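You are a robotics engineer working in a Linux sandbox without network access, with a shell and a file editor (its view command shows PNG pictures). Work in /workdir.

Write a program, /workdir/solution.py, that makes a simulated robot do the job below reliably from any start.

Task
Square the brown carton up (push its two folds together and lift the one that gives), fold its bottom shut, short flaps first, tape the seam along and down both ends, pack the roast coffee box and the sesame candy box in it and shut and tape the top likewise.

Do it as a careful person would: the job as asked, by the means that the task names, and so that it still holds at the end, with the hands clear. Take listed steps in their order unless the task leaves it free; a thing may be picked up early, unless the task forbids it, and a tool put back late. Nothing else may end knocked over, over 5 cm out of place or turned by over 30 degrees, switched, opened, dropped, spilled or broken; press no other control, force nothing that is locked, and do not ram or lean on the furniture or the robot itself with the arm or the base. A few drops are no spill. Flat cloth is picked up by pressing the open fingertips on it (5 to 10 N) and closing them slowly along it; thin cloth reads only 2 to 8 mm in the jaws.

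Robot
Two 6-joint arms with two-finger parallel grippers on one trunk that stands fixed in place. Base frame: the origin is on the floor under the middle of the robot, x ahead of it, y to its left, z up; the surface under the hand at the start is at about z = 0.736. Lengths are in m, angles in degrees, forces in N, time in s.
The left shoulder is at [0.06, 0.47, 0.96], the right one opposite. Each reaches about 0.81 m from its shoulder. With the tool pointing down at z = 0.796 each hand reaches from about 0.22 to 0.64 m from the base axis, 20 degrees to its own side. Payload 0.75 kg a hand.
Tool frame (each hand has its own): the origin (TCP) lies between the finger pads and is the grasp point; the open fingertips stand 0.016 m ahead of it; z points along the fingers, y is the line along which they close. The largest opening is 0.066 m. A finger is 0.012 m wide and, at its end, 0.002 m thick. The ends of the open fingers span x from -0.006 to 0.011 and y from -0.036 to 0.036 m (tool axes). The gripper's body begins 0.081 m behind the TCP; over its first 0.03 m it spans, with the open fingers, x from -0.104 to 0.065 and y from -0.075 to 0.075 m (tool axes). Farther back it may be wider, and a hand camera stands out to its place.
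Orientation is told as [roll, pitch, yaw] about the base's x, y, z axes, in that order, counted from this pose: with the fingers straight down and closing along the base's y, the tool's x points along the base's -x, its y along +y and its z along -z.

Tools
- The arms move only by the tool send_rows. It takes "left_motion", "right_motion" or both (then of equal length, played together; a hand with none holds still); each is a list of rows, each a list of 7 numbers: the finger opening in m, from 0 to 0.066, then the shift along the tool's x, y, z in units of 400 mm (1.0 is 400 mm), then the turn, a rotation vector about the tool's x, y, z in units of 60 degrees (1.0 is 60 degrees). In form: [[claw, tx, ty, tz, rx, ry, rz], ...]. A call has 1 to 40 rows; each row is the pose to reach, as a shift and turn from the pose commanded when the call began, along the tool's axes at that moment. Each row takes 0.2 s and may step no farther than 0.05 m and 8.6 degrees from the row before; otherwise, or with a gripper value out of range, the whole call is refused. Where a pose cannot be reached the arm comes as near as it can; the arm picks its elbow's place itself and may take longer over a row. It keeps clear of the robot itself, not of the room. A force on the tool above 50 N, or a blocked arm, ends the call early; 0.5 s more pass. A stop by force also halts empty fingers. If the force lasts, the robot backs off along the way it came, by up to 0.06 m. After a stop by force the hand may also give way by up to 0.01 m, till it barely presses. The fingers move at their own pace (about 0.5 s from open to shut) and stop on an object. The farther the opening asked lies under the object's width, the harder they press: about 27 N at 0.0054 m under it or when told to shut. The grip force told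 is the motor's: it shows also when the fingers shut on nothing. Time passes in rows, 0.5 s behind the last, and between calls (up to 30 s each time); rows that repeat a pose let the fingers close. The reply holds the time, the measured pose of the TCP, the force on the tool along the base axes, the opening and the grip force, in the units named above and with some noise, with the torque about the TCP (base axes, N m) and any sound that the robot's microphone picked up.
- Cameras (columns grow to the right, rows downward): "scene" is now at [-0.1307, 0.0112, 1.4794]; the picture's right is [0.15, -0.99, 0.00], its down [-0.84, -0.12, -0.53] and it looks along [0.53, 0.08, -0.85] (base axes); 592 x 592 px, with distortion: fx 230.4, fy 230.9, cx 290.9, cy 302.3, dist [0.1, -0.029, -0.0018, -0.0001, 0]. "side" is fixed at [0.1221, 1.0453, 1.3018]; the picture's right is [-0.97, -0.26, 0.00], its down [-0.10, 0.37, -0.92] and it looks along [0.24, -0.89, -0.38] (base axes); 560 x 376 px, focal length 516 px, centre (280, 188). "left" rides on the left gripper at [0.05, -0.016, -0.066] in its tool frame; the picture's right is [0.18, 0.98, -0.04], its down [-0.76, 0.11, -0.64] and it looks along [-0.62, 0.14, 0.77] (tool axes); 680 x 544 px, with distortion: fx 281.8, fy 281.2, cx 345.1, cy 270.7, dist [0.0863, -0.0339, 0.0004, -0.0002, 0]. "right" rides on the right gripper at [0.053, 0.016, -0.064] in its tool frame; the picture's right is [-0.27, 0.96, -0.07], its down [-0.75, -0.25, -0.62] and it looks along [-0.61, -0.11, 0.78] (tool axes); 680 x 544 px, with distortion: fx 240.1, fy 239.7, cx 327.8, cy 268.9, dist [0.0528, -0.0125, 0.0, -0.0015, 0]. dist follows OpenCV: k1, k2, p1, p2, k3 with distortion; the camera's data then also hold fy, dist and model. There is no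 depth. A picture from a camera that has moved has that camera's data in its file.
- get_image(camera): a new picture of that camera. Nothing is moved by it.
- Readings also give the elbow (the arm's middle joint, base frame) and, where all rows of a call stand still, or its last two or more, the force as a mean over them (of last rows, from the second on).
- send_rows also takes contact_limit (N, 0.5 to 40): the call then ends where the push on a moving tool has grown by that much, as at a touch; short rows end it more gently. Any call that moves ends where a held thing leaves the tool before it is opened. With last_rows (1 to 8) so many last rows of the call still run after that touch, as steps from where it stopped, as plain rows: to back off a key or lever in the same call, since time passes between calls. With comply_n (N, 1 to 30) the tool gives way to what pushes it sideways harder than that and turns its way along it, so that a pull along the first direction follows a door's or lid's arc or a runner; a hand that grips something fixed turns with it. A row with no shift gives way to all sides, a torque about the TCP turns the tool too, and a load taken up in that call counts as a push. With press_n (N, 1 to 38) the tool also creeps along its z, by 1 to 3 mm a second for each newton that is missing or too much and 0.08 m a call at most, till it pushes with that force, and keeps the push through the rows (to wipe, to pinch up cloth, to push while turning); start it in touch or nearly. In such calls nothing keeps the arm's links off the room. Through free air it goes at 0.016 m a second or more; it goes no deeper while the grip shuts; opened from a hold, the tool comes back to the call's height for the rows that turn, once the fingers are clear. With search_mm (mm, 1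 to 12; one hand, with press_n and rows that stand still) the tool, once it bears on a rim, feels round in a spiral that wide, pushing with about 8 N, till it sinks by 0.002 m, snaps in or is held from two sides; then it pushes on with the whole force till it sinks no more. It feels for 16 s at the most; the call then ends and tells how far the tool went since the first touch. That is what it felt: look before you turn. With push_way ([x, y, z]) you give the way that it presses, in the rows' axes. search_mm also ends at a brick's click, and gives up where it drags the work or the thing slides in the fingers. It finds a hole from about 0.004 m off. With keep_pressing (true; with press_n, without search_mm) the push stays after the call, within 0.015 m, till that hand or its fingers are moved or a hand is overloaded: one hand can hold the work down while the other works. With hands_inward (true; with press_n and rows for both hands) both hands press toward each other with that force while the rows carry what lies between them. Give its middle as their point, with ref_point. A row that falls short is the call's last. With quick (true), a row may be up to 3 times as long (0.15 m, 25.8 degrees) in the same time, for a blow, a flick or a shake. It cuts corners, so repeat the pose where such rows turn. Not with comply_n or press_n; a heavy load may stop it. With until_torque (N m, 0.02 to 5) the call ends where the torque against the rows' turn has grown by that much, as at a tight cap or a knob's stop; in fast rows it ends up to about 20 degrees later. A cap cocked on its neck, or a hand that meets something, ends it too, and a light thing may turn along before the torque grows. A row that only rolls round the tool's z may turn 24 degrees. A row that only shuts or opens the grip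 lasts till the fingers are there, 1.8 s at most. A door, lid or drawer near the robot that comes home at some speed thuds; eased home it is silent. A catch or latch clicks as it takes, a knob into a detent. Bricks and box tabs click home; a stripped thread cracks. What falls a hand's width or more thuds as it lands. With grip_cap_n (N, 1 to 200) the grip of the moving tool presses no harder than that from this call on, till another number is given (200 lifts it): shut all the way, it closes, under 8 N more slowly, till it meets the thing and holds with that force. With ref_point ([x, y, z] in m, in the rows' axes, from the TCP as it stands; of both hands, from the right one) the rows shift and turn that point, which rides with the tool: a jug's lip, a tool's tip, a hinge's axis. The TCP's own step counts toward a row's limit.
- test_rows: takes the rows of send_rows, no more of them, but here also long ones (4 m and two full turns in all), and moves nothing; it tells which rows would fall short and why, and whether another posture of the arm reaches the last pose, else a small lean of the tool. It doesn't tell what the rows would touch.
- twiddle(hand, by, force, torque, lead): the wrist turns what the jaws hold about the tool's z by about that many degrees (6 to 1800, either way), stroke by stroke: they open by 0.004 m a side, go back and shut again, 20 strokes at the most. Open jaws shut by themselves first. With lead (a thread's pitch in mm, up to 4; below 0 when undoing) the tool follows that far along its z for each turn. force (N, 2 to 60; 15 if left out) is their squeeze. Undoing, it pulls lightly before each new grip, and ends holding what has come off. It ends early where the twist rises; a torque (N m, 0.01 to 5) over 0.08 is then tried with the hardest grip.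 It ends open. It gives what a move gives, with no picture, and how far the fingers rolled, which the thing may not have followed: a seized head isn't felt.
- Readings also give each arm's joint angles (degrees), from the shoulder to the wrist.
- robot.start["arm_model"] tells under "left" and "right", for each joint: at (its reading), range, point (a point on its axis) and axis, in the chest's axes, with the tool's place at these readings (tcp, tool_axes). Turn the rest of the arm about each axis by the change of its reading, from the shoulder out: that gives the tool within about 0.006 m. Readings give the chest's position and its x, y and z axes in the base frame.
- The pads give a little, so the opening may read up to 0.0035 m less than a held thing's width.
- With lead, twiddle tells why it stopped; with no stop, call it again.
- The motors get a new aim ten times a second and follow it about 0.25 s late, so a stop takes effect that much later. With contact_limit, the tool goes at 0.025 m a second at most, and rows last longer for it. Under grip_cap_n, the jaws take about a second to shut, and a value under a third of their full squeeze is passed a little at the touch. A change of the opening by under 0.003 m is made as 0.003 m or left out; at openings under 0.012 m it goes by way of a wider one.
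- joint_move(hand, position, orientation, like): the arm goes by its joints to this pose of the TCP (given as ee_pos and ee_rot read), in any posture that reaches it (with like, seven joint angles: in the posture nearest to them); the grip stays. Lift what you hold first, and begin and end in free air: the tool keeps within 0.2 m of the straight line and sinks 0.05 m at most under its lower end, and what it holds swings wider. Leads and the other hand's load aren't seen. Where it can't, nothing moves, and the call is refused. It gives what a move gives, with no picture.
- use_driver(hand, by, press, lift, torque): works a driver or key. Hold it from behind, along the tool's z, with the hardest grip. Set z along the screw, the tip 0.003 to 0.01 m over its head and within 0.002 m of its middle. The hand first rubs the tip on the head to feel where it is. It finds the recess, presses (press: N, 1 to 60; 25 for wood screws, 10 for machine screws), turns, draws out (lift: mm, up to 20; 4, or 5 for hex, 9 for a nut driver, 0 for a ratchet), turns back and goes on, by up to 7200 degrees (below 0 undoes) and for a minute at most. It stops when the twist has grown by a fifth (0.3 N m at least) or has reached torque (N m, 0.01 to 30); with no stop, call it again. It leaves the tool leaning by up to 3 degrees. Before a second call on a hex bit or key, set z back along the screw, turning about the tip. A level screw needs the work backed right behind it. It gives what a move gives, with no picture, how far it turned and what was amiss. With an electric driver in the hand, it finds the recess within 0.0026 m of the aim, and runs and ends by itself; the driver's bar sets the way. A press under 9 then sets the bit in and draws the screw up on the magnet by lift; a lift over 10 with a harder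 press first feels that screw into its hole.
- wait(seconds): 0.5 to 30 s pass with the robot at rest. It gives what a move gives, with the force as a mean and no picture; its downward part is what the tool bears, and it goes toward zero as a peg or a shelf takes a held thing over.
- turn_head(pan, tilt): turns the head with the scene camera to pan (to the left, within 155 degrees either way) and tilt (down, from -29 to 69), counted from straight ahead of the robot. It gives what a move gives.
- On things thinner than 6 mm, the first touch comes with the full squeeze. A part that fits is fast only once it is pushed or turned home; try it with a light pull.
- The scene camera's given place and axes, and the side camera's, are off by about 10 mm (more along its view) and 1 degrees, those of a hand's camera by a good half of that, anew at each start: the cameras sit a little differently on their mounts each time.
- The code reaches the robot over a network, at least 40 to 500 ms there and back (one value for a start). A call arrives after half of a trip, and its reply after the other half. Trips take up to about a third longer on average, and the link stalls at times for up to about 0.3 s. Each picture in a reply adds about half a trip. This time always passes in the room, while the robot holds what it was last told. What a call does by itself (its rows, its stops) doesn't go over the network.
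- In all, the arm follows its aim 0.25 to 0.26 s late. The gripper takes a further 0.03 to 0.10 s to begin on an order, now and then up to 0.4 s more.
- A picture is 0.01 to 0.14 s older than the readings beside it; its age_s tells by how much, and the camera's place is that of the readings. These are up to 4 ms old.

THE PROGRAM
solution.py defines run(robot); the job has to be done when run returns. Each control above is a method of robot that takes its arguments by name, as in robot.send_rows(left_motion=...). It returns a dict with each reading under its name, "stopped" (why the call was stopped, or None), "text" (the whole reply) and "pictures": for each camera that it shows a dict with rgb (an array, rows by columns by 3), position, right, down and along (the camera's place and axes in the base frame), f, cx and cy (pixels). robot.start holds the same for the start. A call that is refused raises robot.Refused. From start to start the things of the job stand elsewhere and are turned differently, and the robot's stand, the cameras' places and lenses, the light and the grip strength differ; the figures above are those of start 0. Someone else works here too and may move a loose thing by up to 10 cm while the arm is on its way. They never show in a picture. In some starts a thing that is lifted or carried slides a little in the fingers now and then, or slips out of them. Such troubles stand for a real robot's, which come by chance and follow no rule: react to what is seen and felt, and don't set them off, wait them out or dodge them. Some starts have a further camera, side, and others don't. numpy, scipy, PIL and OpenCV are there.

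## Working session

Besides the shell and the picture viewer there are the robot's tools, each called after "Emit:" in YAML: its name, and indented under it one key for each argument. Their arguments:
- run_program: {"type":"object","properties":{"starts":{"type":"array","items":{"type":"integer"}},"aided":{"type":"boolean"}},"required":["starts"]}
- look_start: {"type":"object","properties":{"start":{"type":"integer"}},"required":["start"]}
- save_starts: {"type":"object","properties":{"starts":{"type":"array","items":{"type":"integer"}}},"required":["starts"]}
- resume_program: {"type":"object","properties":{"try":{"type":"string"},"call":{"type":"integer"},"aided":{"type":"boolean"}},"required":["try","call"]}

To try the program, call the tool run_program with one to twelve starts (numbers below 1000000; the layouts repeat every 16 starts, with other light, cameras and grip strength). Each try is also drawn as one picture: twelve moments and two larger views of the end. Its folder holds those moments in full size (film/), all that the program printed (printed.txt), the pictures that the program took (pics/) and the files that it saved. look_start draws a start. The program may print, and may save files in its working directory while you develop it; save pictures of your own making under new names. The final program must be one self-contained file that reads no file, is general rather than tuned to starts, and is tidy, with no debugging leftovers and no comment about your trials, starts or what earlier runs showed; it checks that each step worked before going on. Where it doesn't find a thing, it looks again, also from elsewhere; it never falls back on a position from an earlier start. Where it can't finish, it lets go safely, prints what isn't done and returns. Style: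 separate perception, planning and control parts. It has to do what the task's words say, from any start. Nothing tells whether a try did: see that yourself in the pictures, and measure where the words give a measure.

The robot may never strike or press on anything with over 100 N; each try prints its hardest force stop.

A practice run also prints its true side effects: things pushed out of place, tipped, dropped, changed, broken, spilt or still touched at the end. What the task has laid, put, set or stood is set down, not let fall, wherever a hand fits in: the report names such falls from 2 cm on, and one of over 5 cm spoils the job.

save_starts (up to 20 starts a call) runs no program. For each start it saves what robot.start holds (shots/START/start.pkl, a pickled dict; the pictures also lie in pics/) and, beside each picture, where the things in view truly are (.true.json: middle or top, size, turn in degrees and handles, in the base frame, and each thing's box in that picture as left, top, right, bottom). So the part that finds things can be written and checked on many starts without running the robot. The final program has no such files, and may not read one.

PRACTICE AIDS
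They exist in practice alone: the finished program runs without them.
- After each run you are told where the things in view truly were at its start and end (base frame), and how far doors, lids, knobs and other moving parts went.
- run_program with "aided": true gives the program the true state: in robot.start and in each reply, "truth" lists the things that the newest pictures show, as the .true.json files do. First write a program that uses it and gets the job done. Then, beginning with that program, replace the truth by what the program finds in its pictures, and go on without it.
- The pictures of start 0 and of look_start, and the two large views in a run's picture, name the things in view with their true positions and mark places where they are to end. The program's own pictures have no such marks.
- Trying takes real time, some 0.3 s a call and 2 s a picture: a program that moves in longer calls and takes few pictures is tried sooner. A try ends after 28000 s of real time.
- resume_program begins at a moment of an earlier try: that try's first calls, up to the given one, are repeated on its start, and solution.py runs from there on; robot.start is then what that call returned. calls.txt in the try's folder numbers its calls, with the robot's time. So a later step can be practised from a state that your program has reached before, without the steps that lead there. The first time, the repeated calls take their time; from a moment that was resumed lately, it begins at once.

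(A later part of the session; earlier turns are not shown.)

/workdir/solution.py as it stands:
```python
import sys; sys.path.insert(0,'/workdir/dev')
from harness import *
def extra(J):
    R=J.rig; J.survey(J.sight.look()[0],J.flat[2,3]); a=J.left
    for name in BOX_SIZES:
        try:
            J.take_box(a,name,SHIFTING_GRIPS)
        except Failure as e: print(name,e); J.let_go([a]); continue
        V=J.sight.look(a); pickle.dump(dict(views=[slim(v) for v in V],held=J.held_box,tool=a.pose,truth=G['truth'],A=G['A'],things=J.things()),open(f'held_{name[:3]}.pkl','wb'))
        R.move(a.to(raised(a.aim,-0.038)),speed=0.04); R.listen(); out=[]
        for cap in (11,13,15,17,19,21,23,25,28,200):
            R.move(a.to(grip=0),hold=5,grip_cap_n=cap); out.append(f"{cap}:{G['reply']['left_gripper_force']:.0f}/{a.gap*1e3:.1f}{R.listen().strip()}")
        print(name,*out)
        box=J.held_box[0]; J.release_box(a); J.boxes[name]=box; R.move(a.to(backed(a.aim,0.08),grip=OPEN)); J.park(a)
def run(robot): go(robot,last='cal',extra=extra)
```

```bash
cd /workdir && cat src/b_*.py src/c_*.py
```

```text
# ----------------------------------------------------------------------------
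# Shapes: a thing is a list of convex solids, each given by its vertices
# ----------------------------------------------------------------------------

LENGTH, WIDTH, CARD = 0.22, 0.15, 0.004
LONG_HINGE, SHORT_HINGE, FLAP = 0.0505, 0.0465, 0.077
HALF_TUBE = LONG_HINGE + FLAP
HALF_SHUT = LONG_HINGE + CARD / 2
END = LENGTH / 2 + CARD
SIDE = WIDTH / 2 + CARD

BOX_SIZES = {"sesame candy box": (0.111, 0.050, 0.040), "roast coffee box": (0.121, 0.052, 0.060)}

ROLLER, ROLLER_RADIUS = np.array([0.1405, -0.0515, 0.0315]), 0.0122
ROLL, ROLL_RADIUS, HUB_RADIUS = np.array([0.0355, 0.009, 0.0315]), 0.054, 0.0365
TAPE_WIDTH = 0.048
GUN_HOLD, GUN_MIDDLE, GUN_WEIGHT = np.array([-0.044, -0.017, 0.022]), np.array([0.005, 0, 0.027]), 4.1

DECK_EDGE, DECK_TOP = 0.18, 0.833
BENCH_HEIGHT = 0.74
FINGER_SPHERES, HAND_SPHERES = 8, 16


def cuboid(low, high):
    return np.array([(x, y, z) for x in (low[0], high[0]) for y in (low[1], high[1]) for z in (low[2], high[2])])


def cylinder(middle, radius, height, sides=24):
    angles = np.arange(sides) * 360 / sides
    ring = np.c_[radius * cos(angles), radius * sin(angles), np.zeros(sides)] + middle
    return np.r_[ring - Z * height / 2, ring + Z * height / 2]


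def placed(values):
    """The pose of (x, y, z, heading)."""
    return shift(*values[:3]) @ turn_z(values[3])


def nudged(matrix, change):
    """A pose shifted, and turned about its own origin, along the room's axes."""
    return pose(matrix[:3, 3] + change[:3], twist(change)[:3, :3] @ matrix[:3, :3])


@dataclass
class Carton:
    """The opened carton round its middle. Flap angles go near, far, right, left and count inward."""

    middle: np.ndarray
    corner: float = 90.0
    upper: tuple = (0, 0, 0, 0)
    lower: float = 0.0

    @classmethod
    def lying(cls, base, corner):
        """On a long wall; base is on the bench under that wall's centre."""
        return cls(base @ shift(WIDTH / 2 * cos(corner), 0, CARD + WIDTH / 2 * sin(corner)) @ turn_x(90), corner)

    @property
    def rim(self):
        return self.middle @ shift(z=LONG_HINGE)

    def end_wall(self, end):
        return self.middle @ shift(end * LENGTH / 2) @ turn_z(self.corner - 90) @ shift(end * CARD / 2)

    def shape(self):
        across = WIDTH / 2 * np.array([cos(self.corner), sin(self.corner), 0])
        walls = ((-LENGTH / 2 * X, self.corner - 90, WIDTH / 2, SHORT_HINGE), (LENGTH / 2 * X, self.corner + 90, WIDTH / 2, SHORT_HINGE),
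                 (-across, 90, LENGTH / 2, LONG_HINGE), (across, -90, LENGTH / 2, LONG_HINGE))
        solids = []
        for (centre, inward, half, hinge), upper in zip(walls, self.upper):
            wall = self.middle @ shift(*centre) @ turn_z(inward) @ shift(-CARD / 2)
            solids.append(apply(wall, cuboid((-CARD / 2, -half, -hinge), (CARD / 2, half, hinge))))
            for way, angle in ((1, upper), (-1, self.lower)):
                flap = cuboid((-CARD / 2, 0.002 - half, 0), (CARD / 2, half - 0.002, way * FLAP))
                solids.append(apply(wall @ shift(z=way * hinge) @ turn_y(way * angle), flap))
        return solids

    def changed(self, change):
        """Shifted (three values), turned (three), sheared (one) and with its upper flaps bent (four)."""
        return Carton(nudged(self.middle, change), self.corner + change[6], tuple(self.upper + change[7:]), self.lower)

    def resting(self, height):
        return replace(self, middle=shift(z=height - np.vstack(self.shape())[:, 2].min()) @ self.middle)


@dataclass
class Box:
    name: str
    base: np.ndarray
    size: np.ndarray

    def shape(self):
        return [apply(self.base, cuboid(self.size * (-0.5, -0.5, 0), self.size * (0.5, 0.5, 1)))]

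    def changed(self, change):
        """Shifted (three values), turned (three), scaled (one) and stretched (three)."""
        return Box(self.name, nudged(self.base, change), self.size * (1 + change[6]) + change[7:])


def flat_top(along):
    """Height of the flat carton's upper face."""
    return 2 * CARD + np.minimum(along + LENGTH / 2, WIDTH) * sin(2)


def flat_shape(base):
    """The upper face of the flat carton, and the long flaps that show from under its short ones."""
    left, crease, right = -LENGTH / 2 - 0.0006, WIDTH - LENGTH / 2, WIDTH + LENGTH / 2 + 0.0006
    plates = ((left, crease, LONG_HINGE), (crease, right, LONG_HINGE),
              (left + 0.0036, crease, SHORT_HINGE + FLAP), (crease, right - 0.0036, HALF_TUBE - 0.0003))
    upper = [[(x, y, flat_top(x)) for x in (a, b) for y in (-half, half)] for a, b, half in plates]
    lower = [(x, y, CARD) for x in (left + 0.004, crease) for y in (0.001 - HALF_TUBE, HALF_TUBE - 0.001)]
    return [apply(base, plate) for plate in upper + [lower]]


def flat_bulk(base):
    return [apply(base, cuboid((-LENGTH / 2, -HALF_TUBE, 0), (LENGTH / 2 + WIDTH, HALF_TUBE, 0.014)))]


def gun_shape(base):
    """The coloured parts of the tape gun, which lies on its side: handle, hub, roll, roller and the tape between."""
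    handle = np.vstack([cuboid((-0.154, -0.0277, 0.012) + bevel, (-0.023, -0.0063, 0.0466) - bevel)
                        for bevel in 0.0035 * (1 - np.eye(3))])
    roll, roller = cylinder(ROLL, ROLL_RADIUS, TAPE_WIDTH), cylinder(ROLLER, ROLLER_RADIUS, TAPE_WIDTH, 12)
    hub = cylinder(ROLL + 0.025 * Z, HUB_RADIUS, 0.001)
    return [apply(base, part) for part in (handle, hub, roll, roller, np.r_[roller[[7, 19]], roll[[1, 25]]])]


def gun_bulk(base):
    return [apply(base, cuboid((-0.155, -0.03, 0), (-0.015, -0.005, 0.046))),
            apply(base, cuboid((-0.017, -0.05, 0), (0.095, 0.066, 0.058))),
            apply(base, cuboid((0.07, -0.066, 0), (0.155, 0.02, 0.058)))]


def arm_spheres(links, gap):
    """Spheres (x, y, z, radius) that enclose an arm; the hand's come first."""
    shoulder, elbow, wrist, _, tool = links
    hand = [(0.002, side * (gap / 2 + out), z, radius) for side in (-1, 1)
            for out, z, radius in ((0.001, 0.010, 0.007), (0.005, -0.005, 0.013), (0.011, -0.025, 0.022), (0.016, -0.05, 0.029))]
    hand += [(0, y, -0.085, 0.03) for y in (-0.055, -0.02, 0.02, 0.055)]
    hand += [(0.055, 0, -0.078, 0.03), (-0.084, 0, -0.113, 0.038), (-0.01, 0, -0.125, 0.038), (0, 0, -0.165, 0.04)]
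    hand = np.array(hand)
    spheres = [np.c_[apply(tool, hand[:, :3]), hand[:, 3]]]
    for start, end in ((wrist, elbow), (elbow, shoulder)):
        spheres.append(np.c_[np.linspace(start[:3, 3], end[:3, 3], 7, endpoint=False), np.full(7, 0.048)])
    return np.vstack(spheres)


# ----------------------------------------------------------------------------
# Perception: pictures, and fitting shapes to the warm-coloured things in them
# ----------------------------------------------------------------------------

def sample(image, pixels, outside=0.0):
    return map_coordinates(image, [pixels[..., 1], pixels[..., 0]], order=1, cval=outside, output=np.float32)


class View:
    """An undistorted picture, with its colours balanced so that the bench is (1, 1, 1)."""

    def __init__(self, picture, camera, white=None):
        self.camera = camera
        self.focal = np.array([picture["f"], picture.get("fy", picture["f"])])
        self.centre = np.array([picture["cx"], picture["cy"]])
        lens = np.eye(3)
        lens[:2] = np.c_[np.diag(self.focal), self.centre]
        raw = cv2.undistort(np.asarray(picture["rgb"], np.float32), lens, np.array(picture.get("dist", np.zeros(5)), float))
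        self.white = self.bench_colour(raw, white)
        self.rgb = raw / self.white.astype(np.float32)
        self.tint = self.rgb[..., 0] - self.rgb[..., 2]
        red, green, blue = cv2.split(cv2.GaussianBlur(self.rgb, (0, 0), 0.8) + 0.02)
        self.warmth = np.log(red / blue)
        self.hue = (red - green) / np.maximum(red - blue, 0.02)
        self.warm = (red - blue > 0.19) & (self.warmth > 0.22)
        self.hidden = ((red < 0.38) & ~self.warm).astype(np.uint8)

    def bench_colour(self, raw, white):
        """The bench is the least warm of the large bright areas; a known cast helps to pick it out."""
        x, y = np.mgrid[0.3:0.7:0.01, -0.55:0.4:0.01]
        pixels = self.project(np.c_[x.ravel(), y.ravel(), np.full(x.size, BENCH_HEIGHT)])
        colours = np.stack([sample(raw[..., c], pixels) for c in range(3)], axis=1)
        colours = colours[colours.min(axis=1) > 30]
        if white is not None:
            colours = colours[np.ptp(np.log(colours / white), axis=1) < 0.12]
        if len(colours) < 20:
            return np.full(3, 170.0) if white is None else white
        colours = colours[colours.sum(axis=1) > 0.65 * np.percentile(colours.sum(axis=1), 85)]
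        warmth = colours[:, 0] / colours[:, 2]
        return np.median(colours[warmth <= 1.12 * np.percentile(warmth, 15)], axis=0)

    def project(self, points, camera=None):
        local = apply(inverse(self.camera if camera is None else camera), points)
        return local[..., :2] / np.maximum(local[..., 2:], 0.01) * self.focal + self.centre

    def hull(self, solid):
        return cv2.convexHull(np.round(self.project(solid).clip(-3000, 3000) * 8).astype(np.int32))

    def silhouette(self, solids, grow=0):
        mask = np.zeros(self.tint.shape, np.uint8)
        for solid in solids:
            if apply(inverse(self.camera), solid)[:, 2].min() > 0.01:
                cv2.fillConvexPoly(mask, self.hull(solid), 1, shift=3)
        return cv2.dilate(mask, np.ones((2 * grow + 1,) * 2, np.uint8)) if grow else mask

    def hide(self, spheres):
        """Marks where the robot's arms and its deck may stand in front of things."""
        behind_deck = self.camera[0, 3] < DECK_EDGE
        mask = self.silhouette([cuboid((0.1, -0.6, DECK_TOP), (DECK_EDGE + 0.012, 0.6, DECK_TOP))] * int(behind_deck))
        local = apply(inverse(self.camera), spheres[:, :3])
        for centre, point, radius in zip(self.project(spheres[:, :3]), local, spheres[:, 3]):
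            if point[2] > 0.15:
                cv2.circle(mask, (int(centre[0]), int(centre[1])), int(radius * self.focal[0] / point[2] + 1), 1, -1)
        self.hidden |= mask & ~self.warm

    def without(self, solids):
        """This view with other things taken for mere obstacles to it."""
        other, mask = copy(self), self.silhouette(solids, 1)
        other.hidden, other.warm = self.hidden | mask, self.warm & (mask == 0)
        return other

    def reds(self):
        """This view with nothing but red taken for warm."""
        other, redness = copy(self), self.rgb[..., 0] - 1.7 * self.rgb[..., 1]
        other.tint, other.warm = 1.5 * redness.clip(min=-0.04), redness > 0.1
        other.hidden = self.hidden & (self.rgb[..., 0] < 0.01)
        return other

    def creams(self, close):
        """This view with cream, which may be so bright that it looks white, taken for warm; from close by, fully so."""
        other, glare = copy(self), 1.5 * (cv2.GaussianBlur(self.rgb[..., 1], (0, 0), 0.8) - 1.17).clip(min=0)
        other.tint = 2 * (self.warmth + glare).clip(-0.05, 0.22) if close else self.tint + glare
        other.warm = (self.warmth + glare > 0.16) & (other.tint > 0.19) & (self.hidden == 0)
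        return other

    def votes(self, wanted):
        """+1 where a thing may be, -1 where it cannot, 0 where the view is blocked."""
        return np.where(wanted, 1.0, self.hidden - 1.0).astype(np.float32)

    def cover(self, votes, solids):
        """The votes that a shape collects."""
        mask = self.silhouette(solids)
        x, y, w, h = cv2.boundingRect(mask)
        return float((votes[y:y + h, x:x + w] * mask[y:y + h, x:x + w]).sum())

    def outline(self, solids):
        """Points on the silhouette, as (vertex, vertex, share between them), and their outward normals."""
        first, second, share, normals, count = [], [], [], [], 0
        corners = [self.project(solid) for solid in solids]
        spacing = np.clip(np.ptp(np.vstack(corners), axis=0).max() / 45, 2, 8)
        for pixels in corners:
            ring = cv2.convexHull(pixels.astype(np.float32), returnPoints=False)[:, 0]
            for i, j in zip(ring, np.roll(ring, -1)):
                edge = pixels[j] - pixels[i]
                n = int(min(norm(edge), 1500) / spacing + 0.4)
                first += [count + i] * n
                second += [count + j] * n
                share += [(k + 0.5) / n for k in range(n)]
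                normals += [unit((edge[1], -edge[0]))] * n
            count += len(pixels)
        marks, normals = np.c_[first, second, share], np.reshape(normals, (-1, 2))
        outside = self.project(marked_points(solids, marks)) + 2.5 * normals
        free = sample(self.silhouette(solids), outside, outside=1.0) < 0.1
        return marks[free], normals[free]

    def edges(self, solids, reach):
        """Looks across the silhouette for the step from warm to grey; also tells how much of it is in view."""
        marks, normals = self.outline(solids)
        pixels = self.project(marked_points(solids, marks))
        steps = np.arange(-reach - 3, reach + 3.1, 0.5)
        line = pixels[:, None] + steps[:, None] * normals[:, None]
        sideways = (normals[:, ::-1] * (1, -1))[:, None]
        profile = sum(sample(self.tint, line + side * sideways) for side in (-1, 0, 1)) / 3
        fall = -gaussian_filter1d(profile, 1.6, axis=1, order=1, mode="nearest")
        possible = (np.roll(profile, -5, axis=1) < 0.15 + 0.3 * profile) & (np.abs(steps) <= reach)
        best = np.argmax(fall * possible * np.exp(-0.7 * (steps / reach) ** 2), axis=1)
        rows = np.arange(len(best))
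        before, peak, after = (fall[rows, np.clip(best + k, 0, len(steps) - 1)] for k in (-1, 0, 1))
        offset = steps[best] + 0.25 * ((after - before) / np.maximum(2 * peak - before - after, 1e-6)).clip(-2, 2)
        found = pixels + offset[:, None] * normals
        in_view = sample(self.hidden, pixels + 2.5 * normals, outside=1.0) < 0.3
        good = possible[rows, best] & (peak > 0.014) & (np.abs(offset) < reach)
        for out in (2.0, 3.5):
            good &= sample(self.hidden, found + out * normals, outside=1.0) < 0.3
        return Edges(marks[good], normals[good], found[good], int((in_view | good).sum()))


def marked_points(solids, marks):
    vertices = np.vstack(solids)
    share = marks[:, 2:]
    return vertices[marks[:, 0].astype(int)] * (1 - share) + vertices[marks[:, 1].astype(int)] * share


@dataclass
class Edges:
    marks: np.ndarray
    normals: np.ndarray
    pixels: np.ndarray
    in_view: int

    def misfit(self, view, solids, camera=None):
        return ((view.project(marked_points(solids, self.marks), camera) - self.pixels) * self.normals).sum(axis=1)


@dataclass
class Fit:
    values: np.ndarray
    support: float
    points: int

    @property
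    def good(self):
        return self.support > 0.5 and self.points >= 12


def soften(misfit, scale):
    """Residuals whose squares grow only slowly for outliers."""
    return np.sign(misfit) * np.sqrt(np.log1p((misfit / scale) ** 2))


def settle(views, shape, guess, steps, wanted=lambda view: view.warm):
    """Coarse search for the values with which a shape covers most of the wanted colour."""
    votes = [view.votes(wanted(view)) for view in views]

    def score(values):
        solids = shape(values)
        return sum(view.cover(its_votes, solids) for view, its_votes in zip(views, votes))

    values, steps = np.array(guess, float), np.array(steps, float)
    best, random = score(values), np.random.default_rng(0)
    for scale in (1, 0.5, 0.25, 0.12):
        moves = np.r_[np.diag(steps)[steps > 0], 0.7 * steps * random.normal(size=(4, len(steps)))] * scale
        for _ in range(4):
            before = best
            for move in np.r_[moves, -moves]:
                best, values = max((best, values), (score(values + move), values + move), key=lambda pair: pair[0])
            if best == before:
                break
    return values


def fit(views, shape, guess, spread, reach=6.0, settled=False):
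    """Fits a shape's silhouette to the edges in the first view, then in all; values with no spread stay fixed."""
    guess, spread = np.array(guess, float), np.array(spread, float)
    basis = np.diag(spread)[spread > 0]
    state = np.zeros(len(basis))
    rounds = [[reach], [0.7 * reach], [3.0], [2.0]]
    if len(views) > 1:
        rounds = [[reach] + [30.0] * (len(views) - 1)] if settled else rounds
        rounds += [[2.0] + [span] * (len(views) - 1) for span in (22.0, 12.0, 7.0, 4.0, 3.0)]
    for spans in rounds:
        edges = [view.edges(shape(guess + state @ basis), span) for view, span in zip(views, spans)]

        def misfits(state):
            solids = shape(guess + state @ basis)
            return np.concatenate([edge.misfit(view, solids) / span for view, edge, span in zip(views, edges, spans)])

        state = least_squares(lambda s: np.r_[soften(misfits(s), 1 / 3), s], state, max_nfev=12).x
    near = int((np.abs(misfits(state)) < 0.65).sum())
    return Fit(guess + state @ basis, near / max(sum(edge.in_view for edge in edges), 1), near)


class Plan:
    """A view of the bench from straight above."""

    CELL = 0.005
    GRID = np.mgrid[0.1:0.9:CELL, -0.85:0.7:CELL]

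    def __init__(self, view, height):
        self.pixels = view.project(np.dstack([*self.GRID, np.full(self.GRID[0].shape, height)]))

    def of(self, image):
        return sample(image.astype(np.float32), self.pixels)

    @classmethod
    def at(cls, image, points):
        cells = (np.asarray(points)[..., :2] - cls.GRID[:, 0, 0]) / cls.CELL
        return sample(image, np.atleast_2d(cells[..., ::-1]))

    def match(self, layers, headings):
        """The (x, y, heading) at which templates, given as functions of local x and y, score best."""
        dx, dy = np.mgrid[-50:51, -50:51] * self.CELL
        images = [(self.of(image), template) for image, template in layers]
        best = (-np.inf, None)
        for angle in headings:
            x, y = dx * cos(angle) + dy * sin(angle), dy * cos(angle) - dx * sin(angle)
            score = sum(cv2.filter2D(image, -1, template(x, y).astype(np.float32), borderType=cv2.BORDER_CONSTANT)
                        for image, template in images)
            score[self.GRID[0] > 0.74] = -np.inf
            cell = np.unravel_index(np.argmax(score), score.shape)
            if score[cell] > best[0]:
                best = (score[cell], (self.GRID[0][cell], self.GRID[1][cell], angle))
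        return best[1]


def framed_rectangle(length, width, rim):
    """A template that wants its inside filled and its rim empty."""
    def template(x, y):
        out = np.maximum(np.abs(x) - length / 2, np.abs(y) - width / 2)
        return np.where(out < 0, 1.0, np.where(out < rim, -0.5, 0.0))
    return template


def card_pixels(view):
    return view.warm & (view.warmth < 1.15) & (view.hue > 0.3) & (view.hue < 0.7)


def slot_darkness(view, base):
    """How clearly the slots between short and long flaps show where this reading puts them."""
    x, y = np.meshgrid(WIDTH - LENGTH / 2 + np.arange(-0.016, 0.0161, 0.001), np.r_[-0.115:-0.06:0.004, 0.06:0.115:0.004])
    pixels = view.project(apply(base, np.dstack([x, y, flat_top(x)])))
    red = sample(view.rgb[..., 0], pixels)
    rows = (sample(view.warm.astype(np.uint8), pixels)[:, [0, -1]] > 0.5).all(axis=1)
    return (np.median(red, axis=1) - red.min(axis=1))[rows].mean() if rows.sum() > 5 else 0.0


def find_flat_carton(views, bench, height_spread=0.0):
    """The base of the flat carton, or None; the first view has to show the whole bench."""
    scene, template = views[0], framed_rectangle(LENGTH + WIDTH, 2 * HALF_TUBE, 0.03)
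    x, y, angle = Plan(scene, bench + 0.01).match([(scene.votes(card_pixels(scene)), template)], range(-180, 0, 4))
    readings = [fit(views, lambda values: flat_shape(placed(values)), (x - WIDTH / 2 * cos(a), y - WIDTH / 2 * sin(a), bench, a),
                    (0.02, 0.02, height_spread, 5)) for a in (angle, angle + 180)]
    best = max(readings, key=lambda reading: slot_darkness(scene, placed(reading.values)))
    return placed(best.values) if best.good else None


def find_carton(views, guess, spread, bench=None):
    """The opened carton near a guess, or None; with the bench's height given, it rests on it."""
    def carton(change):
        return guess.changed(change) if bench is None else guess.changed(change).resting(bench)

    def shape(change):
        return carton(change).shape()

    spread = np.array(spread, float)
    start = np.zeros(len(spread))
    results = [fit(views, shape, start, spread)]
    if results[0].support < 0.75:
        results.append(fit(views, shape, settle(views[:1], shape, start, spread), spread))
    best = max(results, key=lambda result: result.support)
    return carton(best.values) if best.good else None


def find_gun(views, bench):
    """The base of the tape gun lying on the bench, or None."""
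    scene = views[0]
    vivid = scene.warm & (scene.warmth > 1.1)
    red, orange = vivid & (scene.hue > 0.68), vivid & (scene.hue < 0.62)

    def radius(x, y):
        return np.hypot(x - ROLL[0], y - ROLL[1])

    def handle(x, y):
        return (np.abs(x + 0.088) < 0.065) & (np.abs(y + 0.0175) < 0.012)

    def shape(values):
        return gun_shape(placed(values))

    layers = [(scene.votes(red), lambda x, y: (radius(x, y) < 0.033) | handle(x, y)),
              (scene.votes(orange), lambda x, y: np.abs(radius(x, y) - 0.048) < 0.007)]
    x, y, angle = Plan(scene, bench + 0.05).match(layers, range(-180, 180, 8))
    result = fit(views, shape, settle([scene], shape, (x, y, bench, angle), (0.01, 0.01, 0, 5)), (0.02, 0.02, 0, 5), 4)
    return placed(result.values) if result.good else None


def find_held_gun(view, guess):
    """The base of the gun in the hand, where it may have slid and swung between the fingers, or None."""
    def base(change):
        return guess @ shift(*GUN_HOLD) @ twist(change) @ shift(*-GUN_HOLD)

    def shape(change):
        return gun_shape(base(change))[:2]

    views = [view.reds()]
    start = settle(views, shape, np.zeros(6), (0.006, 0.002, 0.004, 0, 5, 2))
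    result = fit(views, shape, start, (0.008, 0.003, 0.005, 1.5, 6, 2), 16)
    return base(result.values) if result.good else None


def taped_share(view, points):
    """The share of these points, as far as they show the carton, at which it bears tape."""
    pixels = view.project(points)
    warmth = sample(view.warmth, pixels)[sample(view.warm.astype(np.uint8), pixels) > 0.9]
    return (warmth > 1.0).mean() if len(warmth) else 0.0


def box_colour(view, name):
    """How strongly each pixel shows the box's own colour: yellow for the candy, red for the coffee."""
    excess = view.tint * (2 * view.hue - 1)
    return np.clip((-excess if "candy" in name else excess) / 0.2, 0, 1) * (view.warm & (view.warmth > 0.5))


def find_box(views, bench, name):
    """A box lying on the bench on one of its long faces, or None."""
    scene, size = views[0], np.array(BOX_SIZES[name])
    views = [view.creams(close=view is not scene) for view in views]
    template = framed_rectangle(size[0] + 0.02, size[1] + 0.03, 0.04)
    x, y, angle = Plan(scene, bench + size[2] / 2).match([(box_colour(scene, name) - 0.1, template)], range(0, 180, 15))
    results = []
    for order, odds in (([0, 1, 2], 1.0), ([0, 2, 1], 0.8)):
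        guess = Box(name, placed((x, y, bench, angle)), size[order])

        def shape(change):
            return guess.changed(change).shape()

        start = settle(views, shape, np.zeros(10), (0.01, 0.01, 0, 0, 0, 15, 0, 0, 0, 0))
        result = fit(views, shape, start, (0.02, 0.02, 0, 0, 0, 10, 0.025, 0.001, 0.0005, 0.0005), 4, settled=True)
        results.append((result.support * odds, guess.changed(result.values) if result.good else None))
    return max(results, key=lambda result: result[0])[1]


def disc(radius):
    cells = 2 * int(radius / Plan.CELL) + 1
    return cv2.getStructuringElement(cv2.MORPH_ELLIPSE, (cells, cells))


def distance_from(mask):
    return cv2.distanceTransform((~mask).astype(np.uint8), cv2.DIST_L2, 5) * Plan.CELL


def survey_bench(view, bench, things):
    """Two plans: how far each place is inside the bench's edge, and how far from things foreign to the job."""
    plan = Plan(view, bench)
    shade = np.log(cv2.GaussianBlur(view.rgb, (0, 0), 1.2) + 0.02)
    contrast = cv2.morphologyEx(shade, cv2.MORPH_GRADIENT, np.ones((3, 3), np.uint8)).max(axis=2)
    plain = (np.ptp(shade, axis=2) < 0.14) & (shade[..., 1] > -0.55) & (contrast < 0.06) & (view.hidden == 0)
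    bare = plan.of(plain) > 0.5
    known = cv2.dilate(plan.of(view.silhouette(things)), disc(0.025)) > 0.5
    areas = cv2.connectedComponents(cv2.morphologyEx((bare | known).astype(np.uint8), cv2.MORPH_OPEN, disc(0.03)))[1]
    free = areas == np.argmax(np.bincount(areas[known & (areas > 0)], minlength=1))
    top = np.zeros(free.shape, np.uint8)
    cv2.fillConvexPoly(top, cv2.convexHull(cv2.findNonZero((free & ~known).astype(np.uint8))), 1)
    foreign = cv2.erode(top, disc(0.015)) & ~free & (plan.of(view.hidden) < 0.5)
    foreign = cv2.morphologyEx(foreign, cv2.MORPH_OPEN, disc(0.02)) > 0
    return distance_from(top == 0), distance_from(foreign) - distance_from(~foreign)
```

```bash
cd /workdir && cat src/e_*.py; cat dev/harness.py; cat dev/mk.sh; cat dev/ed.py
```

```text
# ----------------------------------------------------------------------------
# Planning: ways for the arms
# ----------------------------------------------------------------------------

OPEN, ROW_TIME = 0.066, 0.2
PARKED = np.array([-15.0, -15.0, 95.0, 0.0, 90.0, 0.0])


def padded(items, length):
    return items + items[-1:] * (length - len(items))


def steps_between(a, b, stride, turn):
    return max(1, int(np.ceil(max(norm((b - a)[:3, 3]) / stride, norm(rotation_between(a, b)) / turn) - 1e-6)))


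def rows_between(model, start, end):
    """Into how many rows a straight line between joint angles has to be cut."""
    count = int(np.abs(end - start).max() / 14) + 1
    while True:
        tools = [model.tool(q) for q in np.linspace(start, end, count + 1)]
        if all(steps_between(a, b, 0.045, 8.2) == 1 for a, b in zip(tools, tools[1:])):
            return count
        count += 1 + count // 8


def follow(model, q, poses, counts=None):
    """The joint angles, from q on, along straight lines through the poses; None if they are out of reach."""
    path = []
    for leg, (a, b) in enumerate(zip(poses, poses[1:])):
        count = counts[leg] if counts else steps_between(a, b, 0.03, 10)
        for step in range(1, count + 1):
            q = model.solve(blend(a, b, step / count), q)
            if q is None:
                return None
            path.append(q)
    return path


def best_path(model, poses, near):
    """The joint angles through the poses that keep best off the joints' ends; None if there are none."""
    paths = [follow(model, q, poses[:1] + poses) for q in model.postures(poses[0])]
    return max(filter(None, paths), default=None,
               key=lambda path: min(25, *map(model.margin, path)) - 0.03 * np.abs(path[0] - near).max())


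def cuboid_distances(points, cuboids):
    """Each point's signed distance from the nearest of some cuboids."""
    vertices = np.array(cuboids)
    edges = vertices[:, [4, 2, 1]] - vertices[:, :1]
    beyond = np.abs(np.einsum("pcj,cij->pci", points[:, None] - vertices.mean(axis=1), unit(edges))) - norm(edges) / 2
    return (norm(beyond.clip(min=0)) + beyond.max(axis=2).clip(max=0)).min(axis=1)


def sphere_distances(points, spheres):
    return (norm(points[:, None] - spheres[:, :3]) - spheres[:, 3]).min(axis=1)


def elbow_room(model, q):
    """How far the hand keeps from its own upper arm and from the column that the arm stands on."""
    spheres = arm_spheres(model.links(q), OPEN)
    hand, column = spheres[:HAND_SPHERES], [(*model.shoulder - depth * Z, 0.075) for depth in (0, 0.06, 0.12)]
    return (sphere_distances(hand[:, :3], np.r_[spheres[-4:], column]) - hand[:, 3]).min()


def filling_spheres(cuboids, tool):
    """Spheres, in the tool's frame, that stand for cuboids."""
    spheres = []
    for vertices in cuboids:
        edges = vertices[[4, 2, 1]] - vertices[0]
        counts = np.ceil(norm(edges) / 0.05).astype(int)
        shares = (np.array(list(np.ndindex(*counts))) + 0.5) / counts
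        spheres += [np.r_[point, norm(norm(edges) / counts) / 2.4] for point in apply(inverse(tool), vertices[0] + shares @ edges)]
    return np.array(spheres)


class Room:
    """What stands still: the bench, foreign things on it, the robot's deck and whatever is beside the robot."""

    STEEP, TALL, DEPTH, HALF_WIDTH = 0.1, 0.28, 0.77, 0.82
    DECK = cuboid((-0.3, -0.62, 0.7), (DECK_EDGE, 0.62, DECK_TOP))

    def __init__(self, bench, inside, clear):
        self.bench, self.inside, self.clear = bench, inside, clear

    def clearances(self, spheres, cuboids=(), others=None):
        """How far each sphere is from the room, from the cuboids and from other spheres."""
        points, height = spheres[:, :3], spheres[:, 2] - self.bench
        foreign = Plan.at(self.clear, points[:, :2].clip(Plan.GRID[:, 0, 0], Plan.GRID[:, -2, -2]))
        distances = [height, self.DEPTH - points[:, 0], self.HALF_WIDTH - np.abs(points[:, 1]),
                     np.maximum(foreign + 0.5 * (height - self.STEEP).clip(min=0), height - self.TALL),
                     cuboid_distances(points, [self.DECK, *cuboids])]
        if others is not None:
            distances.append(sphere_distances(points, others))
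        return np.min(distances, axis=0) - spheres[:, 3]


class Router:
    """Finds ways between two sets of joint angles; near either end a way may be as tight as that end is."""

    LEVERS = np.array([1, 1, 1, 0.5, 0.5, 0.35])
    LOW, HIGH = np.array([(-60, -60, 15, -172, -100, -172), (110, 65, 165, 172, 120, 172)])
    MARGIN = 0.035

    def __init__(self, spheres_at, clearances, allowed, start, goal):
        self.spheres_at, self.clearances, self.allowed = spheres_at, clearances, allowed
        self.start, self.goal = start, goal
        self.ends = [(spheres[:, :3], clearances(spheres)) for spheres in map(spheres_at, (start, goal))]

    def free(self, q):
        spheres = self.spheres_at(q)
        needed = np.min([gaps + 0.15 * norm(spheres[:, :3] - points) for points, gaps in self.ends], axis=0)
        return self.allowed(q) and np.all(self.clearances(spheres) > np.minimum(needed - 0.004, self.MARGIN))

    def line(self, a, b):
        return np.linspace(a, b, int(np.abs((b - a) * self.LEVERS).max() / 2.5) + 2)[1:]

    def grow(self, tree, target):
        """Adds a branch that goes from the nearest one as far as it can toward the target."""
        branch = tree[np.argmin(norm((np.array([branch[-1] for branch in tree]) - target) * self.LEVERS))]
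        reached = list(takewhile(self.free, self.line(branch[-1], target)))
        if reached:
            branch = branch + reached[-1:]
            tree.append(branch)
        return branch

    def shortened(self, route):
        points = route[:1] + [q for a, b in zip(route, route[1:]) for q in np.linspace(a, b, 4)[1:]]
        short, here = [], 0
        while here < len(points) - 1:
            here = next((there for there in range(len(points) - 1, here + 1, -1)
                         if all(map(self.free, self.line(points[here], points[there])))), here + 1)
            short.append(points[here])
        return short

    def route(self):
        """The joint angles to pass, the goal's last; None if there is no way."""
        if all(map(self.free, self.line(self.start, self.goal))):
            return [self.goal]
        random, trees = np.random.default_rng(0), ([[self.start]], [[self.goal]])
        for count, scale in enumerate(np.linspace(0.5, 1.5, 2500)):
            between = self.start + random.beta(0.5, 0.5) * (self.goal - self.start)
            target = between + scale * random.normal((0, -18, -8, 0, 0, 0), (15, 12, 15, 20, 20, 20))
            way = -1 if count % 2 else 1
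            one, other = trees[::way]
            branch = self.grow(one, target.clip(self.LOW, self.HIGH))
            outward, homeward = (branch, self.grow(other, branch[-1]))[::way]
            if np.allclose(outward[-1], homeward[-1]):
                return self.shortened(outward + homeward[-2::-1])
        return None


def facing(model, eye, target, up):
    """The tool pose that puts the hand's camera at eye, with the target in the clear above the fingers."""
    return frame(eye, target - eye, x=up) @ inverse(frame(model.mount[:3, 3], (-0.3, 0, 1), x=X))


def viewpoints(model, target, distances, is_free, count):
    """Joint angles, chosen at random, from which the hand's camera sees the target."""
    random, found = np.random.default_rng(0), []
    homeward = atan2(*(model.shoulder - target)[1::-1])
    for _ in range(60 * count):
        eye = apply(shift(*target) @ turn_z(random.uniform(0, 360)) @ turn_y(random.uniform(5, 58)), Z * random.uniform(*distances))
        up = turn_z(homeward + random.uniform(-110, 110))[:3, 0] - 0.3 * Z
        found += [q for q in model.postures(facing(model, eye, target, up))
                  if model.margin(q) > 8 and q[2] > 25 and abs(q[3]) < 115 and abs(q[4]) > 8
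                  and elbow_room(model, q) > 0.04 and is_free(q)]
        if len(found) >= count:
            break
    return found


def telling_views(model, candidates, target, count):
    """The views that tell most about where the fingertips are when they work at the bench's middle."""
    def slopes(quantity):
        errors = np.diag(Calibration.ARM) / 100
        return np.array([quantity(model.corrected(np.eye(4), e[:6], e[6:])) - quantity(model) for e in errors]) * 100

    def image(camera):
        local = apply(inverse(camera), target + cuboid((-0.12, -0.12, 0), (0.12, 0.12, 0))[::2])
        return (local[:, :2] / local[:, 2:]).ravel() / 0.003

    side = np.sign(model.shoulder[1])
    working = [model.nearest(frame((0.37, 0, 0.85), z, x=-X), PARKED) for z in ((0, -side, -2), (1, -side, -2), (0, -side, 0))]
    tips = slopes(lambda m: np.concatenate([m.tool(q)[:3, 3] for q in working]))
    gains = [(lambda s: s @ s.T)(slopes(lambda m: image(m.camera(q)))) for q in candidates]
    known, chosen = np.eye(len(Calibration.ARM)), []
    for _ in range(min(count, len(candidates))):
        best = min(set(range(len(gains))) - set(chosen), key=lambda i: np.trace(tips.T @ np.linalg.solve(known + gains[i], tips)))
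        known, chosen = known + gains[best], chosen + [best]
    tour = [PARKED]
    while chosen:
        chosen.sort(key=lambda i: np.abs(candidates[i] - tour[-1]).sum())
        tour.append(candidates[chosen.pop(0)])
    return tour[1:]
"""dev harness: runs Job steps with logging, pickles state at step boundaries"""
from lib import *
import lib,os,re,traceback
K=int(re.search(r'start(\d+)',os.getcwd()).group(1)) if 'start' in os.getcwd() else 0
G=dict(n=0,A=None,truth={},t=0,seen=0,reply=None); LOG=None
def log(*a,show=False):
    s=' '.join(str(x) for x in a); LOG.write(s+'\n'); LOG.flush()
    if show: print(s)
def where():
    return '<'.join(f'{f.name}:{f.lineno}' for f in [f for f in traceback.extract_stack() if '_job' in f.filename and f.name not in('<lambda>','attempt')][::-1][:3])
class Proxy:
    def __init__(s,robot): s.r=robot; s.start=robot.start; s.Refused=robot.Refused
    def __getattr__(s,name):
        def f(**k):
            try: r=getattr(s.r,name)(**k)
            except s.r.Refused as e: G['n']+=REFUSED_COUNTS; log('REFUSED',name,where(),e,show=True); raise
            G['n']+=1; G['t']=r.get('time_s',G['t'])
            if name=='get_image':
                if k['camera']=='scene': G['truth']={}
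                G['truth'].update({t['name']:t for t in r.get('truth') or []})
            else: G['reply']=r
            if r.get('stopped') or 'out of reach' in r['text']: log('STOP',G['n'],where(),' '.join(l for l in r['text'].split('\n') if not re.match('time_s|chest|head|(left|right)_(ee|ft|gr|el|fi|jo)|.*joints allow|stops so far',l))[:200],show=True); log('   q',r.get('left_joint angles'),r.get('right_joint angles'))
            if r.get('heard'): log('  heard',G['n'],r['heard'])
            return r
        return f
REFUSED_COUNTS=0
def mine(p): return apply(G['A'],p) if G['A'] is not None else np.array(p)
def align(base):
    T=G['truth']; t=T.get('brown carton')
    if not t: return
    c=np.array(t['centre'])-0.002*Z; yaw=t['yaw']; w=T.get('brown carton back wall')
    if w: d=np.array(w['pivot'])-c; yaw=atan2(d[1],d[0])
    G['A']=base@inverse(placed((*c,yaw))); log('align',(base[:3,3]-c)*1e3,round(heading(G['A']),2))
def mm(v): return np.round(np.asarray(v)*1e3).astype(int)
def angles(): return ' '.join(''.join(w[0] for w in n.split()[2:])+f"={t['now']:.0f}" for n,t in sorted(G['truth'].items()) if 'now' in t)
def true_roller():
    J=G['J']; t=G['truth'].get('red tape gun')
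    if not t or J.gun_grip is None: return ''
    r=J.right.pose@inverse(J.gun_grip); a,b=apply(r,(0,0,.029)),apply(r,(-.094,-.017,.029)); A,B=mine(t['centre']),mine(t['handles'][0])
    R=Rotation.align_vectors([A-B],[a-b])[0].as_matrix()
    return 'true'+str(mm(apply(inverse(J.carton.rim),A+R@(apply(r,ROLLER)-a))))
def compare(J,kind,r,a):
    T=G['truth']; dy=heading(G['A']) if G['A'] is not None else 0
    if kind=='see_flat':
        t=T.get('brown carton'); return [flat_shape(r)],f'{r[:3,3]} {heading(r):.1f}'+(f" err {mm(r[:3,3]+.002*Z-mine(t['centre']))} {wrap(heading(r)-t['yaw']-dy):.1f}" if t else '')
    if kind=='see_box':
        t=T.get(r.name); return [r.shape()],f'{r.name[:6]} {r.base[:3,3]} {heading(r.base):.0f}'+(f" err {mm(r.base[:3,3]+r.size[2]/2*Z-mine(t['centre']))} {wrap(heading(r.base)-t['yaw']-dy,180):.1f} size {mm(r.size-t['size'])}" if t else '')
    if kind in('see_gun','see_held_gun'):
        if kind=='see_held_gun': r=J.right.pose@inverse(J.gun_grip)
        t=T.get('red tape gun'); s=f'{r[:3,3]} {heading(r):.0f}' if kind=='see_gun' else f'in hand {mm((J.gun_grip-GUN_GRIP)[:3,3])} {rotation_between(GUN_GRIP,J.gun_grip).round(1)}'
        return [gun_shape(r)],s+(f" err {mm(apply(r,(0,0,.029))-mine(t['centre']))} handle {mm(apply(r,(-.094,-.017,.029))-mine(t['handles'][0]))}" if t else '')
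    S=r.shape(); C=np.array([s.mean(0) for s in S]); E=[]
    for n,t in T.items():
        if n.startswith('brown') and 'centre' in t and (n.endswith('wall') or n=='brown carton'): d=C[::3]-mine(t['centre']); E.append(str(mm(d[norm(d).argmin()])))
    return [S],f'{r.middle[:3,3]} h{heading(r.middle):.1f} tilt{acos(abs(r.middle[2,2])):.0f} c{r.corner:.0f} {np.round(r.upper).astype(int)} err {"".join(E)} | {angles()}'
def hook():
    lib.print=lambda *a:log(G['n'],*[str(x)[:90] for x in a],show=True)
    look=Sight.look
    def look2(s,*a): G['views']=v=look(s,*a); return v
    Sight.look=look2
    def wrap_see(cls,kind):
        f=getattr(cls,kind)
        def g(J,*a,**k):
            LAST.clear(); t0=time.process_time(); r=None
            try: r=f(J,*a,**k); shapes,s=compare(J,kind,r,a); return r
            except Failure as e:
                shapes,s=compare(J,kind,a[0],a) if kind=='see_carton' else ([],''); s=f'FAILED ({e}) guess '+s; raise
            finally:
                if 's' in locals():
                    log(f"{G['n']} {kind} [{where()}] {s} sup {[round(x.support,2) for x in LAST]} {time.process_time()-t0:.1f}s",show=SHOW)
                    sheet([draw(v,shapes,3 if i==0 else 1,60) for i,v in enumerate(G['views'])],len(G['views']),520,460,f"v{G['n']:03d}_{kind[4:]}.png")
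                    pickle.dump(dict(views=[slim(v) for v in G['views']],things=J.things(dict(see_box=a and a[0],see_gun='gun',see_held_gun='gun').get(kind,'carton')),args=[x for x in a if not isinstance(x,Arm)],k=k,bench=J.room.bench,truth=G['truth'],A=G['A'],result=r,tools=[x.pose for x in J.rig.arms]),open(f"v{G['n']:03d}_{kind[4:]}.pkl",'wb'))
        setattr(cls,kind,g)
    for kind in('see_flat','see_carton','see_box','see_gun','see_held_gun'): wrap_see(Job if kind in Job.__dict__ else Workshop,kind)
    play=Rig.play
    def play2(R,tracks,**o):
        try: play(R,tracks,**o)
        finally:
            r=G['reply']
            with open('rec.pkl','ab') as fh:
                for a in tracks: pickle.dump(dict(n=G['n'],where=where(),arm=a.name,aim=a.aim_q,order=a.order_q,q=a.q,way=a.way,push=a.push,bias=a.bias,w=a.cargo.weight,grav=a.told.weight_torques(a.q),J=a.told.jacobian(a.q),F=np.r_[r[a.name+'_ft_force'],r[a.name+'_ft_torque']],stop=r['stopped'],track=np.array([p[0] for p in tracks[a]]),R=a.told.tool(a.q)[:3,:3],mid=a.cargo.middle,nose=a.cargo.nose),fh)
            log(f"  {G['n']} {G['t']:.0f}s [{where()}]",' | '.join(f"{a.name[0]} {mm(a.pose[:3,3])} lag{mm(a.lag)} F{np.round(r[a.name+'_ft_force']).astype(int)} g{a.gap*1e3:.1f}"+(f" nose{mm(apply(inverse(G['J'].carton.rim)@a.pose,a.cargo.nose))}" if a.cargo.weight>3 else '') for a in tracks))
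        if any(w in where() for w in WATCH): R.picture('scene'); t=G['truth'].get('brown carton'); log('     ',t and (mm(mine(t['centre'])),t['yaw'],t['tilt']),angles(),true_roller())
    Rig.play=play2
    init=View.__init__
    def init2(v,p,c,w=None): v.src=(p,w); init(v,p,c,w)
    View.__init__=init2
def slim(v): return (v.src,v.camera,np.packbits(v.hidden))
def fat(s):
    v=View(s[0][0],s[1],s[0][1]); v.hidden=np.unpackbits(s[2])[:v.hidden.size].reshape(v.hidden.shape); return v
SHOW=False; WATCH=[]
def go(robot,resume=None,last=None,watch=(),show=False,extra=None):
    global LOG,SHOW
    LOG=open('log.txt','w'); SHOW=show; WATCH[:]=watch; hook(); P=Proxy(robot); done=None
    if resume:
        J,g,done=pickle.load(open(f'/workdir/runs/{resume}.pkl','rb')); G.update(g); J.rig.robot=P
        log('resumed dq',[np.abs(np.delete(robot.start[a.name+'_joint angles'],2)-a.q).max() for a in J.rig.arms] if 'left_ee_pos' in robot.start else '',show=True)
    else:
        J=Job(P); G['truth']={t['name']:t for t in robot.start.get('truth') or []}
    G['J']=J; steps=J.steps(); names=[n for n,_ in steps]
    for n,f in steps[names.index(done)+1 if done else 0:] if last!=done or not done else []:
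        log('==',n)
        try: f()
        except Exception as e:
            log('FAIL',n,repr(e),G['n'],traceback.format_exc() if not isinstance(e,Failure) else [f.lineno for f in traceback.extract_tb(e.__traceback__) if '_job' in f.filename],show=True); return
        if G['A'] is None: align(J.flat)
        J.rig.wait(0.5); J.rig.robot=None; pickle.dump((J,{k:G[k] for k in('n','A','t')},n),open(f'{n}.pkl','wb')); J.rig.robot=P
        log(f"done {n}: call {G['n']} t={G['t']:.0f}"); print(f"{n} {G['n']}",end=', ')
        if n==last: break
    if extra: extra(J)
#!/bin/bash
# usage: mk.sh "resume='056_start1/cal',last='room'"
cat > /workdir/solution.py <<EOT
import sys; sys.path.insert(0,'/workdir/dev')
from harness import *
def run(robot): go(robot,$1)
EOT
import glob
def sub(a,b,n=1):
    fs=[f for f in sorted(glob.glob('/workdir/src/[a-z]_*.py')) if a in open(f).read()]; c=sum(open(f).read().count(a) for f in fs)
    assert c and (n==0 or c==n),(c,a)
    for f in fs: s=open(f).read(); open(f,'w').write(s.replace(a,b))
def func(name,text):
    """replace a whole def/class by name"""
    import re
    hits=[]
    for f in sorted(glob.glob('/workdir/src/[a-z]_*.py')):
        L=open(f).read().split('\n')
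        hits+=[(f,i) for i,l in enumerate(L) if re.match(r'\s*(def|class) '+name+r'\b',l) and len(l)-len(l.lstrip())<=4]
    assert len(hits)==1,(name,hits)
    f,i=hits[0]; L=open(f).read().split('\n'); ind=len(L[i])-len(L[i].lstrip()); j=i+1
    while j<len(L) and (not L[j].strip() or len(L[j])-len(L[j].lstrip())>ind): j+=1
    if text:
        while not L[j-1].strip(): j-=1
    open(f,'w').write('\n'.join(L[:i]+(text.strip('\n').split('\n') if text else [])+L[j:]))
```

```bash
cd /workdir && cp -r src src_080 && cat dev/dry2.py && cat dev/lib.py && ls runs | tail -20 && df -h . | tail -1
```

```text
"""kinematic dry run with ideal perception"""
from lib import *
import lib,traceback
PL=[0]; _sp=lib.sliding_plan
def _sp2(*a): PL[0]=_sp(*a); return PL[0]
lib.sliding_plan=_sp2; _pp=lib.pushing_plan
def _pp2(*a): PL[0]=_pp(*a); return PL[0]
lib.pushing_plan=_pp2
class Bot:
    class Refused(Exception): pass
def dry(k,place=None,quiet=False,gun=None,first='make room',last=None):
    t=truth(k); Bot.start=s=start(k); J=Job(Bot); R=J.rig; zt=t['roast coffee box']['foot_top_z'][0]; st=dict(rows=0,calls=0,step='',w={})
    def warn(kind,val):
        f=[f for f in traceback.extract_stack() if 'h_job' in f.filename]; key=(st['step'],kind,f[0].lineno if f[0].name!='<lambda>' else f[1].lineno); st['w'][key]=min(val,st['w'].get(key,9))
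    def send(orders,**o):
        st['calls']+=1; st['rows']+=max(map(len,orders.values()))
        for rows in zip(*orders.values()):
            for a,(T,g) in zip(orders,rows):
                if norm((T-a.sent)[:3,3])>.05 or norm(rotation_between(T,a.sent))>8.6: warn('step',0)
                a.sent=T; a.grip=g; q=a.told.nearest(T,a.__dict__.get('cq',a.q))
                if q is None or a.told.margin(q)<0: warn('reach'+a.name[0],0); continue
                a.cq=q; S=arm_spheres(a.told.links(q),g)[:-7]; d=(cuboid_distances(S[:,:3],[Room.DECK])-S[:,3]).min()
                if d<0: warn('deck'+a.name[0],d)
                d=elbow_room(a.told,q)
                if d<0.005: warn('self'+a.name[0],d)
        for a in orders: a.q=a.aim_q; a.gap=a.grip or (J.boxes[st['box']].size[1] if o.get('grip_cap_n') and not J.held_box else a.gap if J.held_box else .022 if 'gun' in st['step'] or 'gun' in ''.join(f.name for f in traceback.extract_stack()) else .002)
        A,B=(a.spheres(a.q) for a in R.arms); d=(norm(A[:,None,:3]-B[:,:3])-A[:,3:]-B[:,3]).min()
        if d<-.012: warn('arms',d)
        if J.room:
          for a in orders:
            S=a.spheres(a.q); d=(cuboid_distances(S[8:30,:3],J.things('carton')+[Room.DECK-9])-S[8:30,3]).min()
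            if d<-.002 and st['step'][:3] not in('gun','bac'): warn('thing'+a.name[0],d)
    R.send=send; R.anchor=lambda a:None; R.wait=lambda s:None
    def see_box(n,*a): st['box']=n; return J.boxes[n]
    def see_carton(g,sp,*a,resting=True): J.flat=None; J.carton=g.resting(zt) if resting else g; return J.carton
    J.see_flat=lambda *a:J.flat; J.see_box=see_box; J.see_gun=lambda *a:J.gun; J.see_carton=see_carton; J.see_held_gun=lambda:None; J.check_seal=lambda:None; R.listen=lambda:'rip snap'
    drag=J.slide_flat
    def dr(g):
        t0=time.time(); drag(g); e=list(PL[0].values())[0][0]; J.flat=e[-1]@inverse(e[0])@J.flat; print('   slide',[s for _,s in PL[0].values()],round(heading(J.flat)),f'{time.time()-t0:.1f}s')
    J.slide_flat=dr
    p=s['pictures']['scene']; v=View(p,told_camera(p)); v.hide(np.vstack([a.spheres(a.q) for a in R.arms])); J.flat=find_flat_carton([v],zt); J.survey(v,zt)
    if gun is not None: J.gun=placed((*gun[:2],zt,gun[2]))
    J.survey=lambda *a:None; J.sight.look=lambda:[v]; R.play({a:[(PARKED,OPEN,np.zeros(3))] for a in R.arms})

    t0=time.time(); res='ok'; rows={}
    for n,f in J.steps()[1:]:
        st['step']=n; r0=st['rows']
        try: f()
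        except Failure as e: res=f'FAIL {n} {e} {[f.lineno for f in traceback.extract_tb(e.__traceback__) if "h_job" in f.filename]}'; break
        rows[n]=st['rows']-r0
        if n==last: break
    print(k,J.places.sealing[0,3],J.places.opening[1,3],res,f"{st['calls']}c {st['rows']}r {time.time()-t0:.0f}s",' '.join(f'{a}:{b}@{c}={v*1e3:.0f}' for (a,b,c),v in st['w'].items()),flush=True); return J,rows
if __name__=='__main__':
    for k in sys.argv[1:]: J,rows=dry(int(k))
"""loads src/* into one namespace, with true file names in tracebacks"""
import glob as _g,pickle,json,sys,time
for _f in sorted(_g.glob('/workdir/src/[a-z]_*.py')): exec(compile(open(_f).read(),_f,'exec'))
np.set_printoptions(precision=3,suppress=True,linewidth=200)
def truth(k):
    return {t['name']:t for j in(k%16,k%16+16) for f in sorted(_g.glob(f'/workdir/shots/{j}/pics/*.true.json')) for t in json.load(open(f))['things']}
def start(k): return pickle.load(open(f'/workdir/shots/{k}/start.pkl','rb'))
def draw(view,shapes,zoom=3,pad=25,box=None):
    im=cv2.resize((view.rgb[...,::-1]*170).clip(0,255).astype(np.uint8),None,fx=zoom,fy=zoom,interpolation=cv2.INTER_CUBIC); A=[]
    for solids in shapes:
        m,n=view.outline(solids); P=view.project(marked_points(solids,m)); A.append(P); e=view.edges(solids,2.5)
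        for p in P: cv2.circle(im,tuple(((p+.5)*zoom).astype(int).tolist()),1,(255,0,0),-1)
        for p in e.pixels: cv2.circle(im,tuple(((p+.5)*zoom).astype(int).tolist()),1,(0,255,0),-1)
    A=np.vstack(A+[np.zeros((0,2))])
    if box is None and not len(A): return im
    x0,y0,x1,y1=(np.array(box if box is not None else np.r_[A.min(0)-pad,A.max(0)+pad]).clip(0)*zoom).astype(int); return im[y0:y1,x0:x1]
def sheet(T,cols,w,h,out='/tmp/m.png',names=None):
    R=[]
    for i,t in enumerate(T):
        s=min(w/t.shape[1],h/t.shape[0]); t=cv2.resize(t,(max(1,int(t.shape[1]*s)),max(1,int(t.shape[0]*s))),interpolation=cv2.INTER_AREA); t=np.pad(t,((0,h-t.shape[0]),(0,w-t.shape[1]),(0,0)))
        if names: cv2.putText(t,str(names[i]),(3,14),0,.5,(0,0,255))
        R.append(t)
    while len(R)%cols: R.append(R[0]*0)
    cv2.imwrite(out,np.vstack([np.hstack(R[i:i+cols]) for i in range(0,len(R),cols)]))
_fit=fit; LAST=[]
def fit(*a,**k):
    r=_fit(*a,**k); LAST.append(r); return r
def old(run,name):
    p=pickle.load(open(f'/workdir/runs/{run:03d}_start1/shot_{name}.pkl','rb')); v=View(p,told_camera(p)); v.hide(np.zeros((0,4))); v.truth={t['name']:t for t in p['truth']}; return v
076_start2
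076_start3
076_start5
076_start6
076_start7
076_start8
076_start9
077_start0
077_start10
077_start11
077_start13
077_start14
077_start15
077_start4
077_start9
078_start5
079_start5
080_start10
080_start13
080_start3
/dev/vda        252G  5.2G   76G   7% /
```

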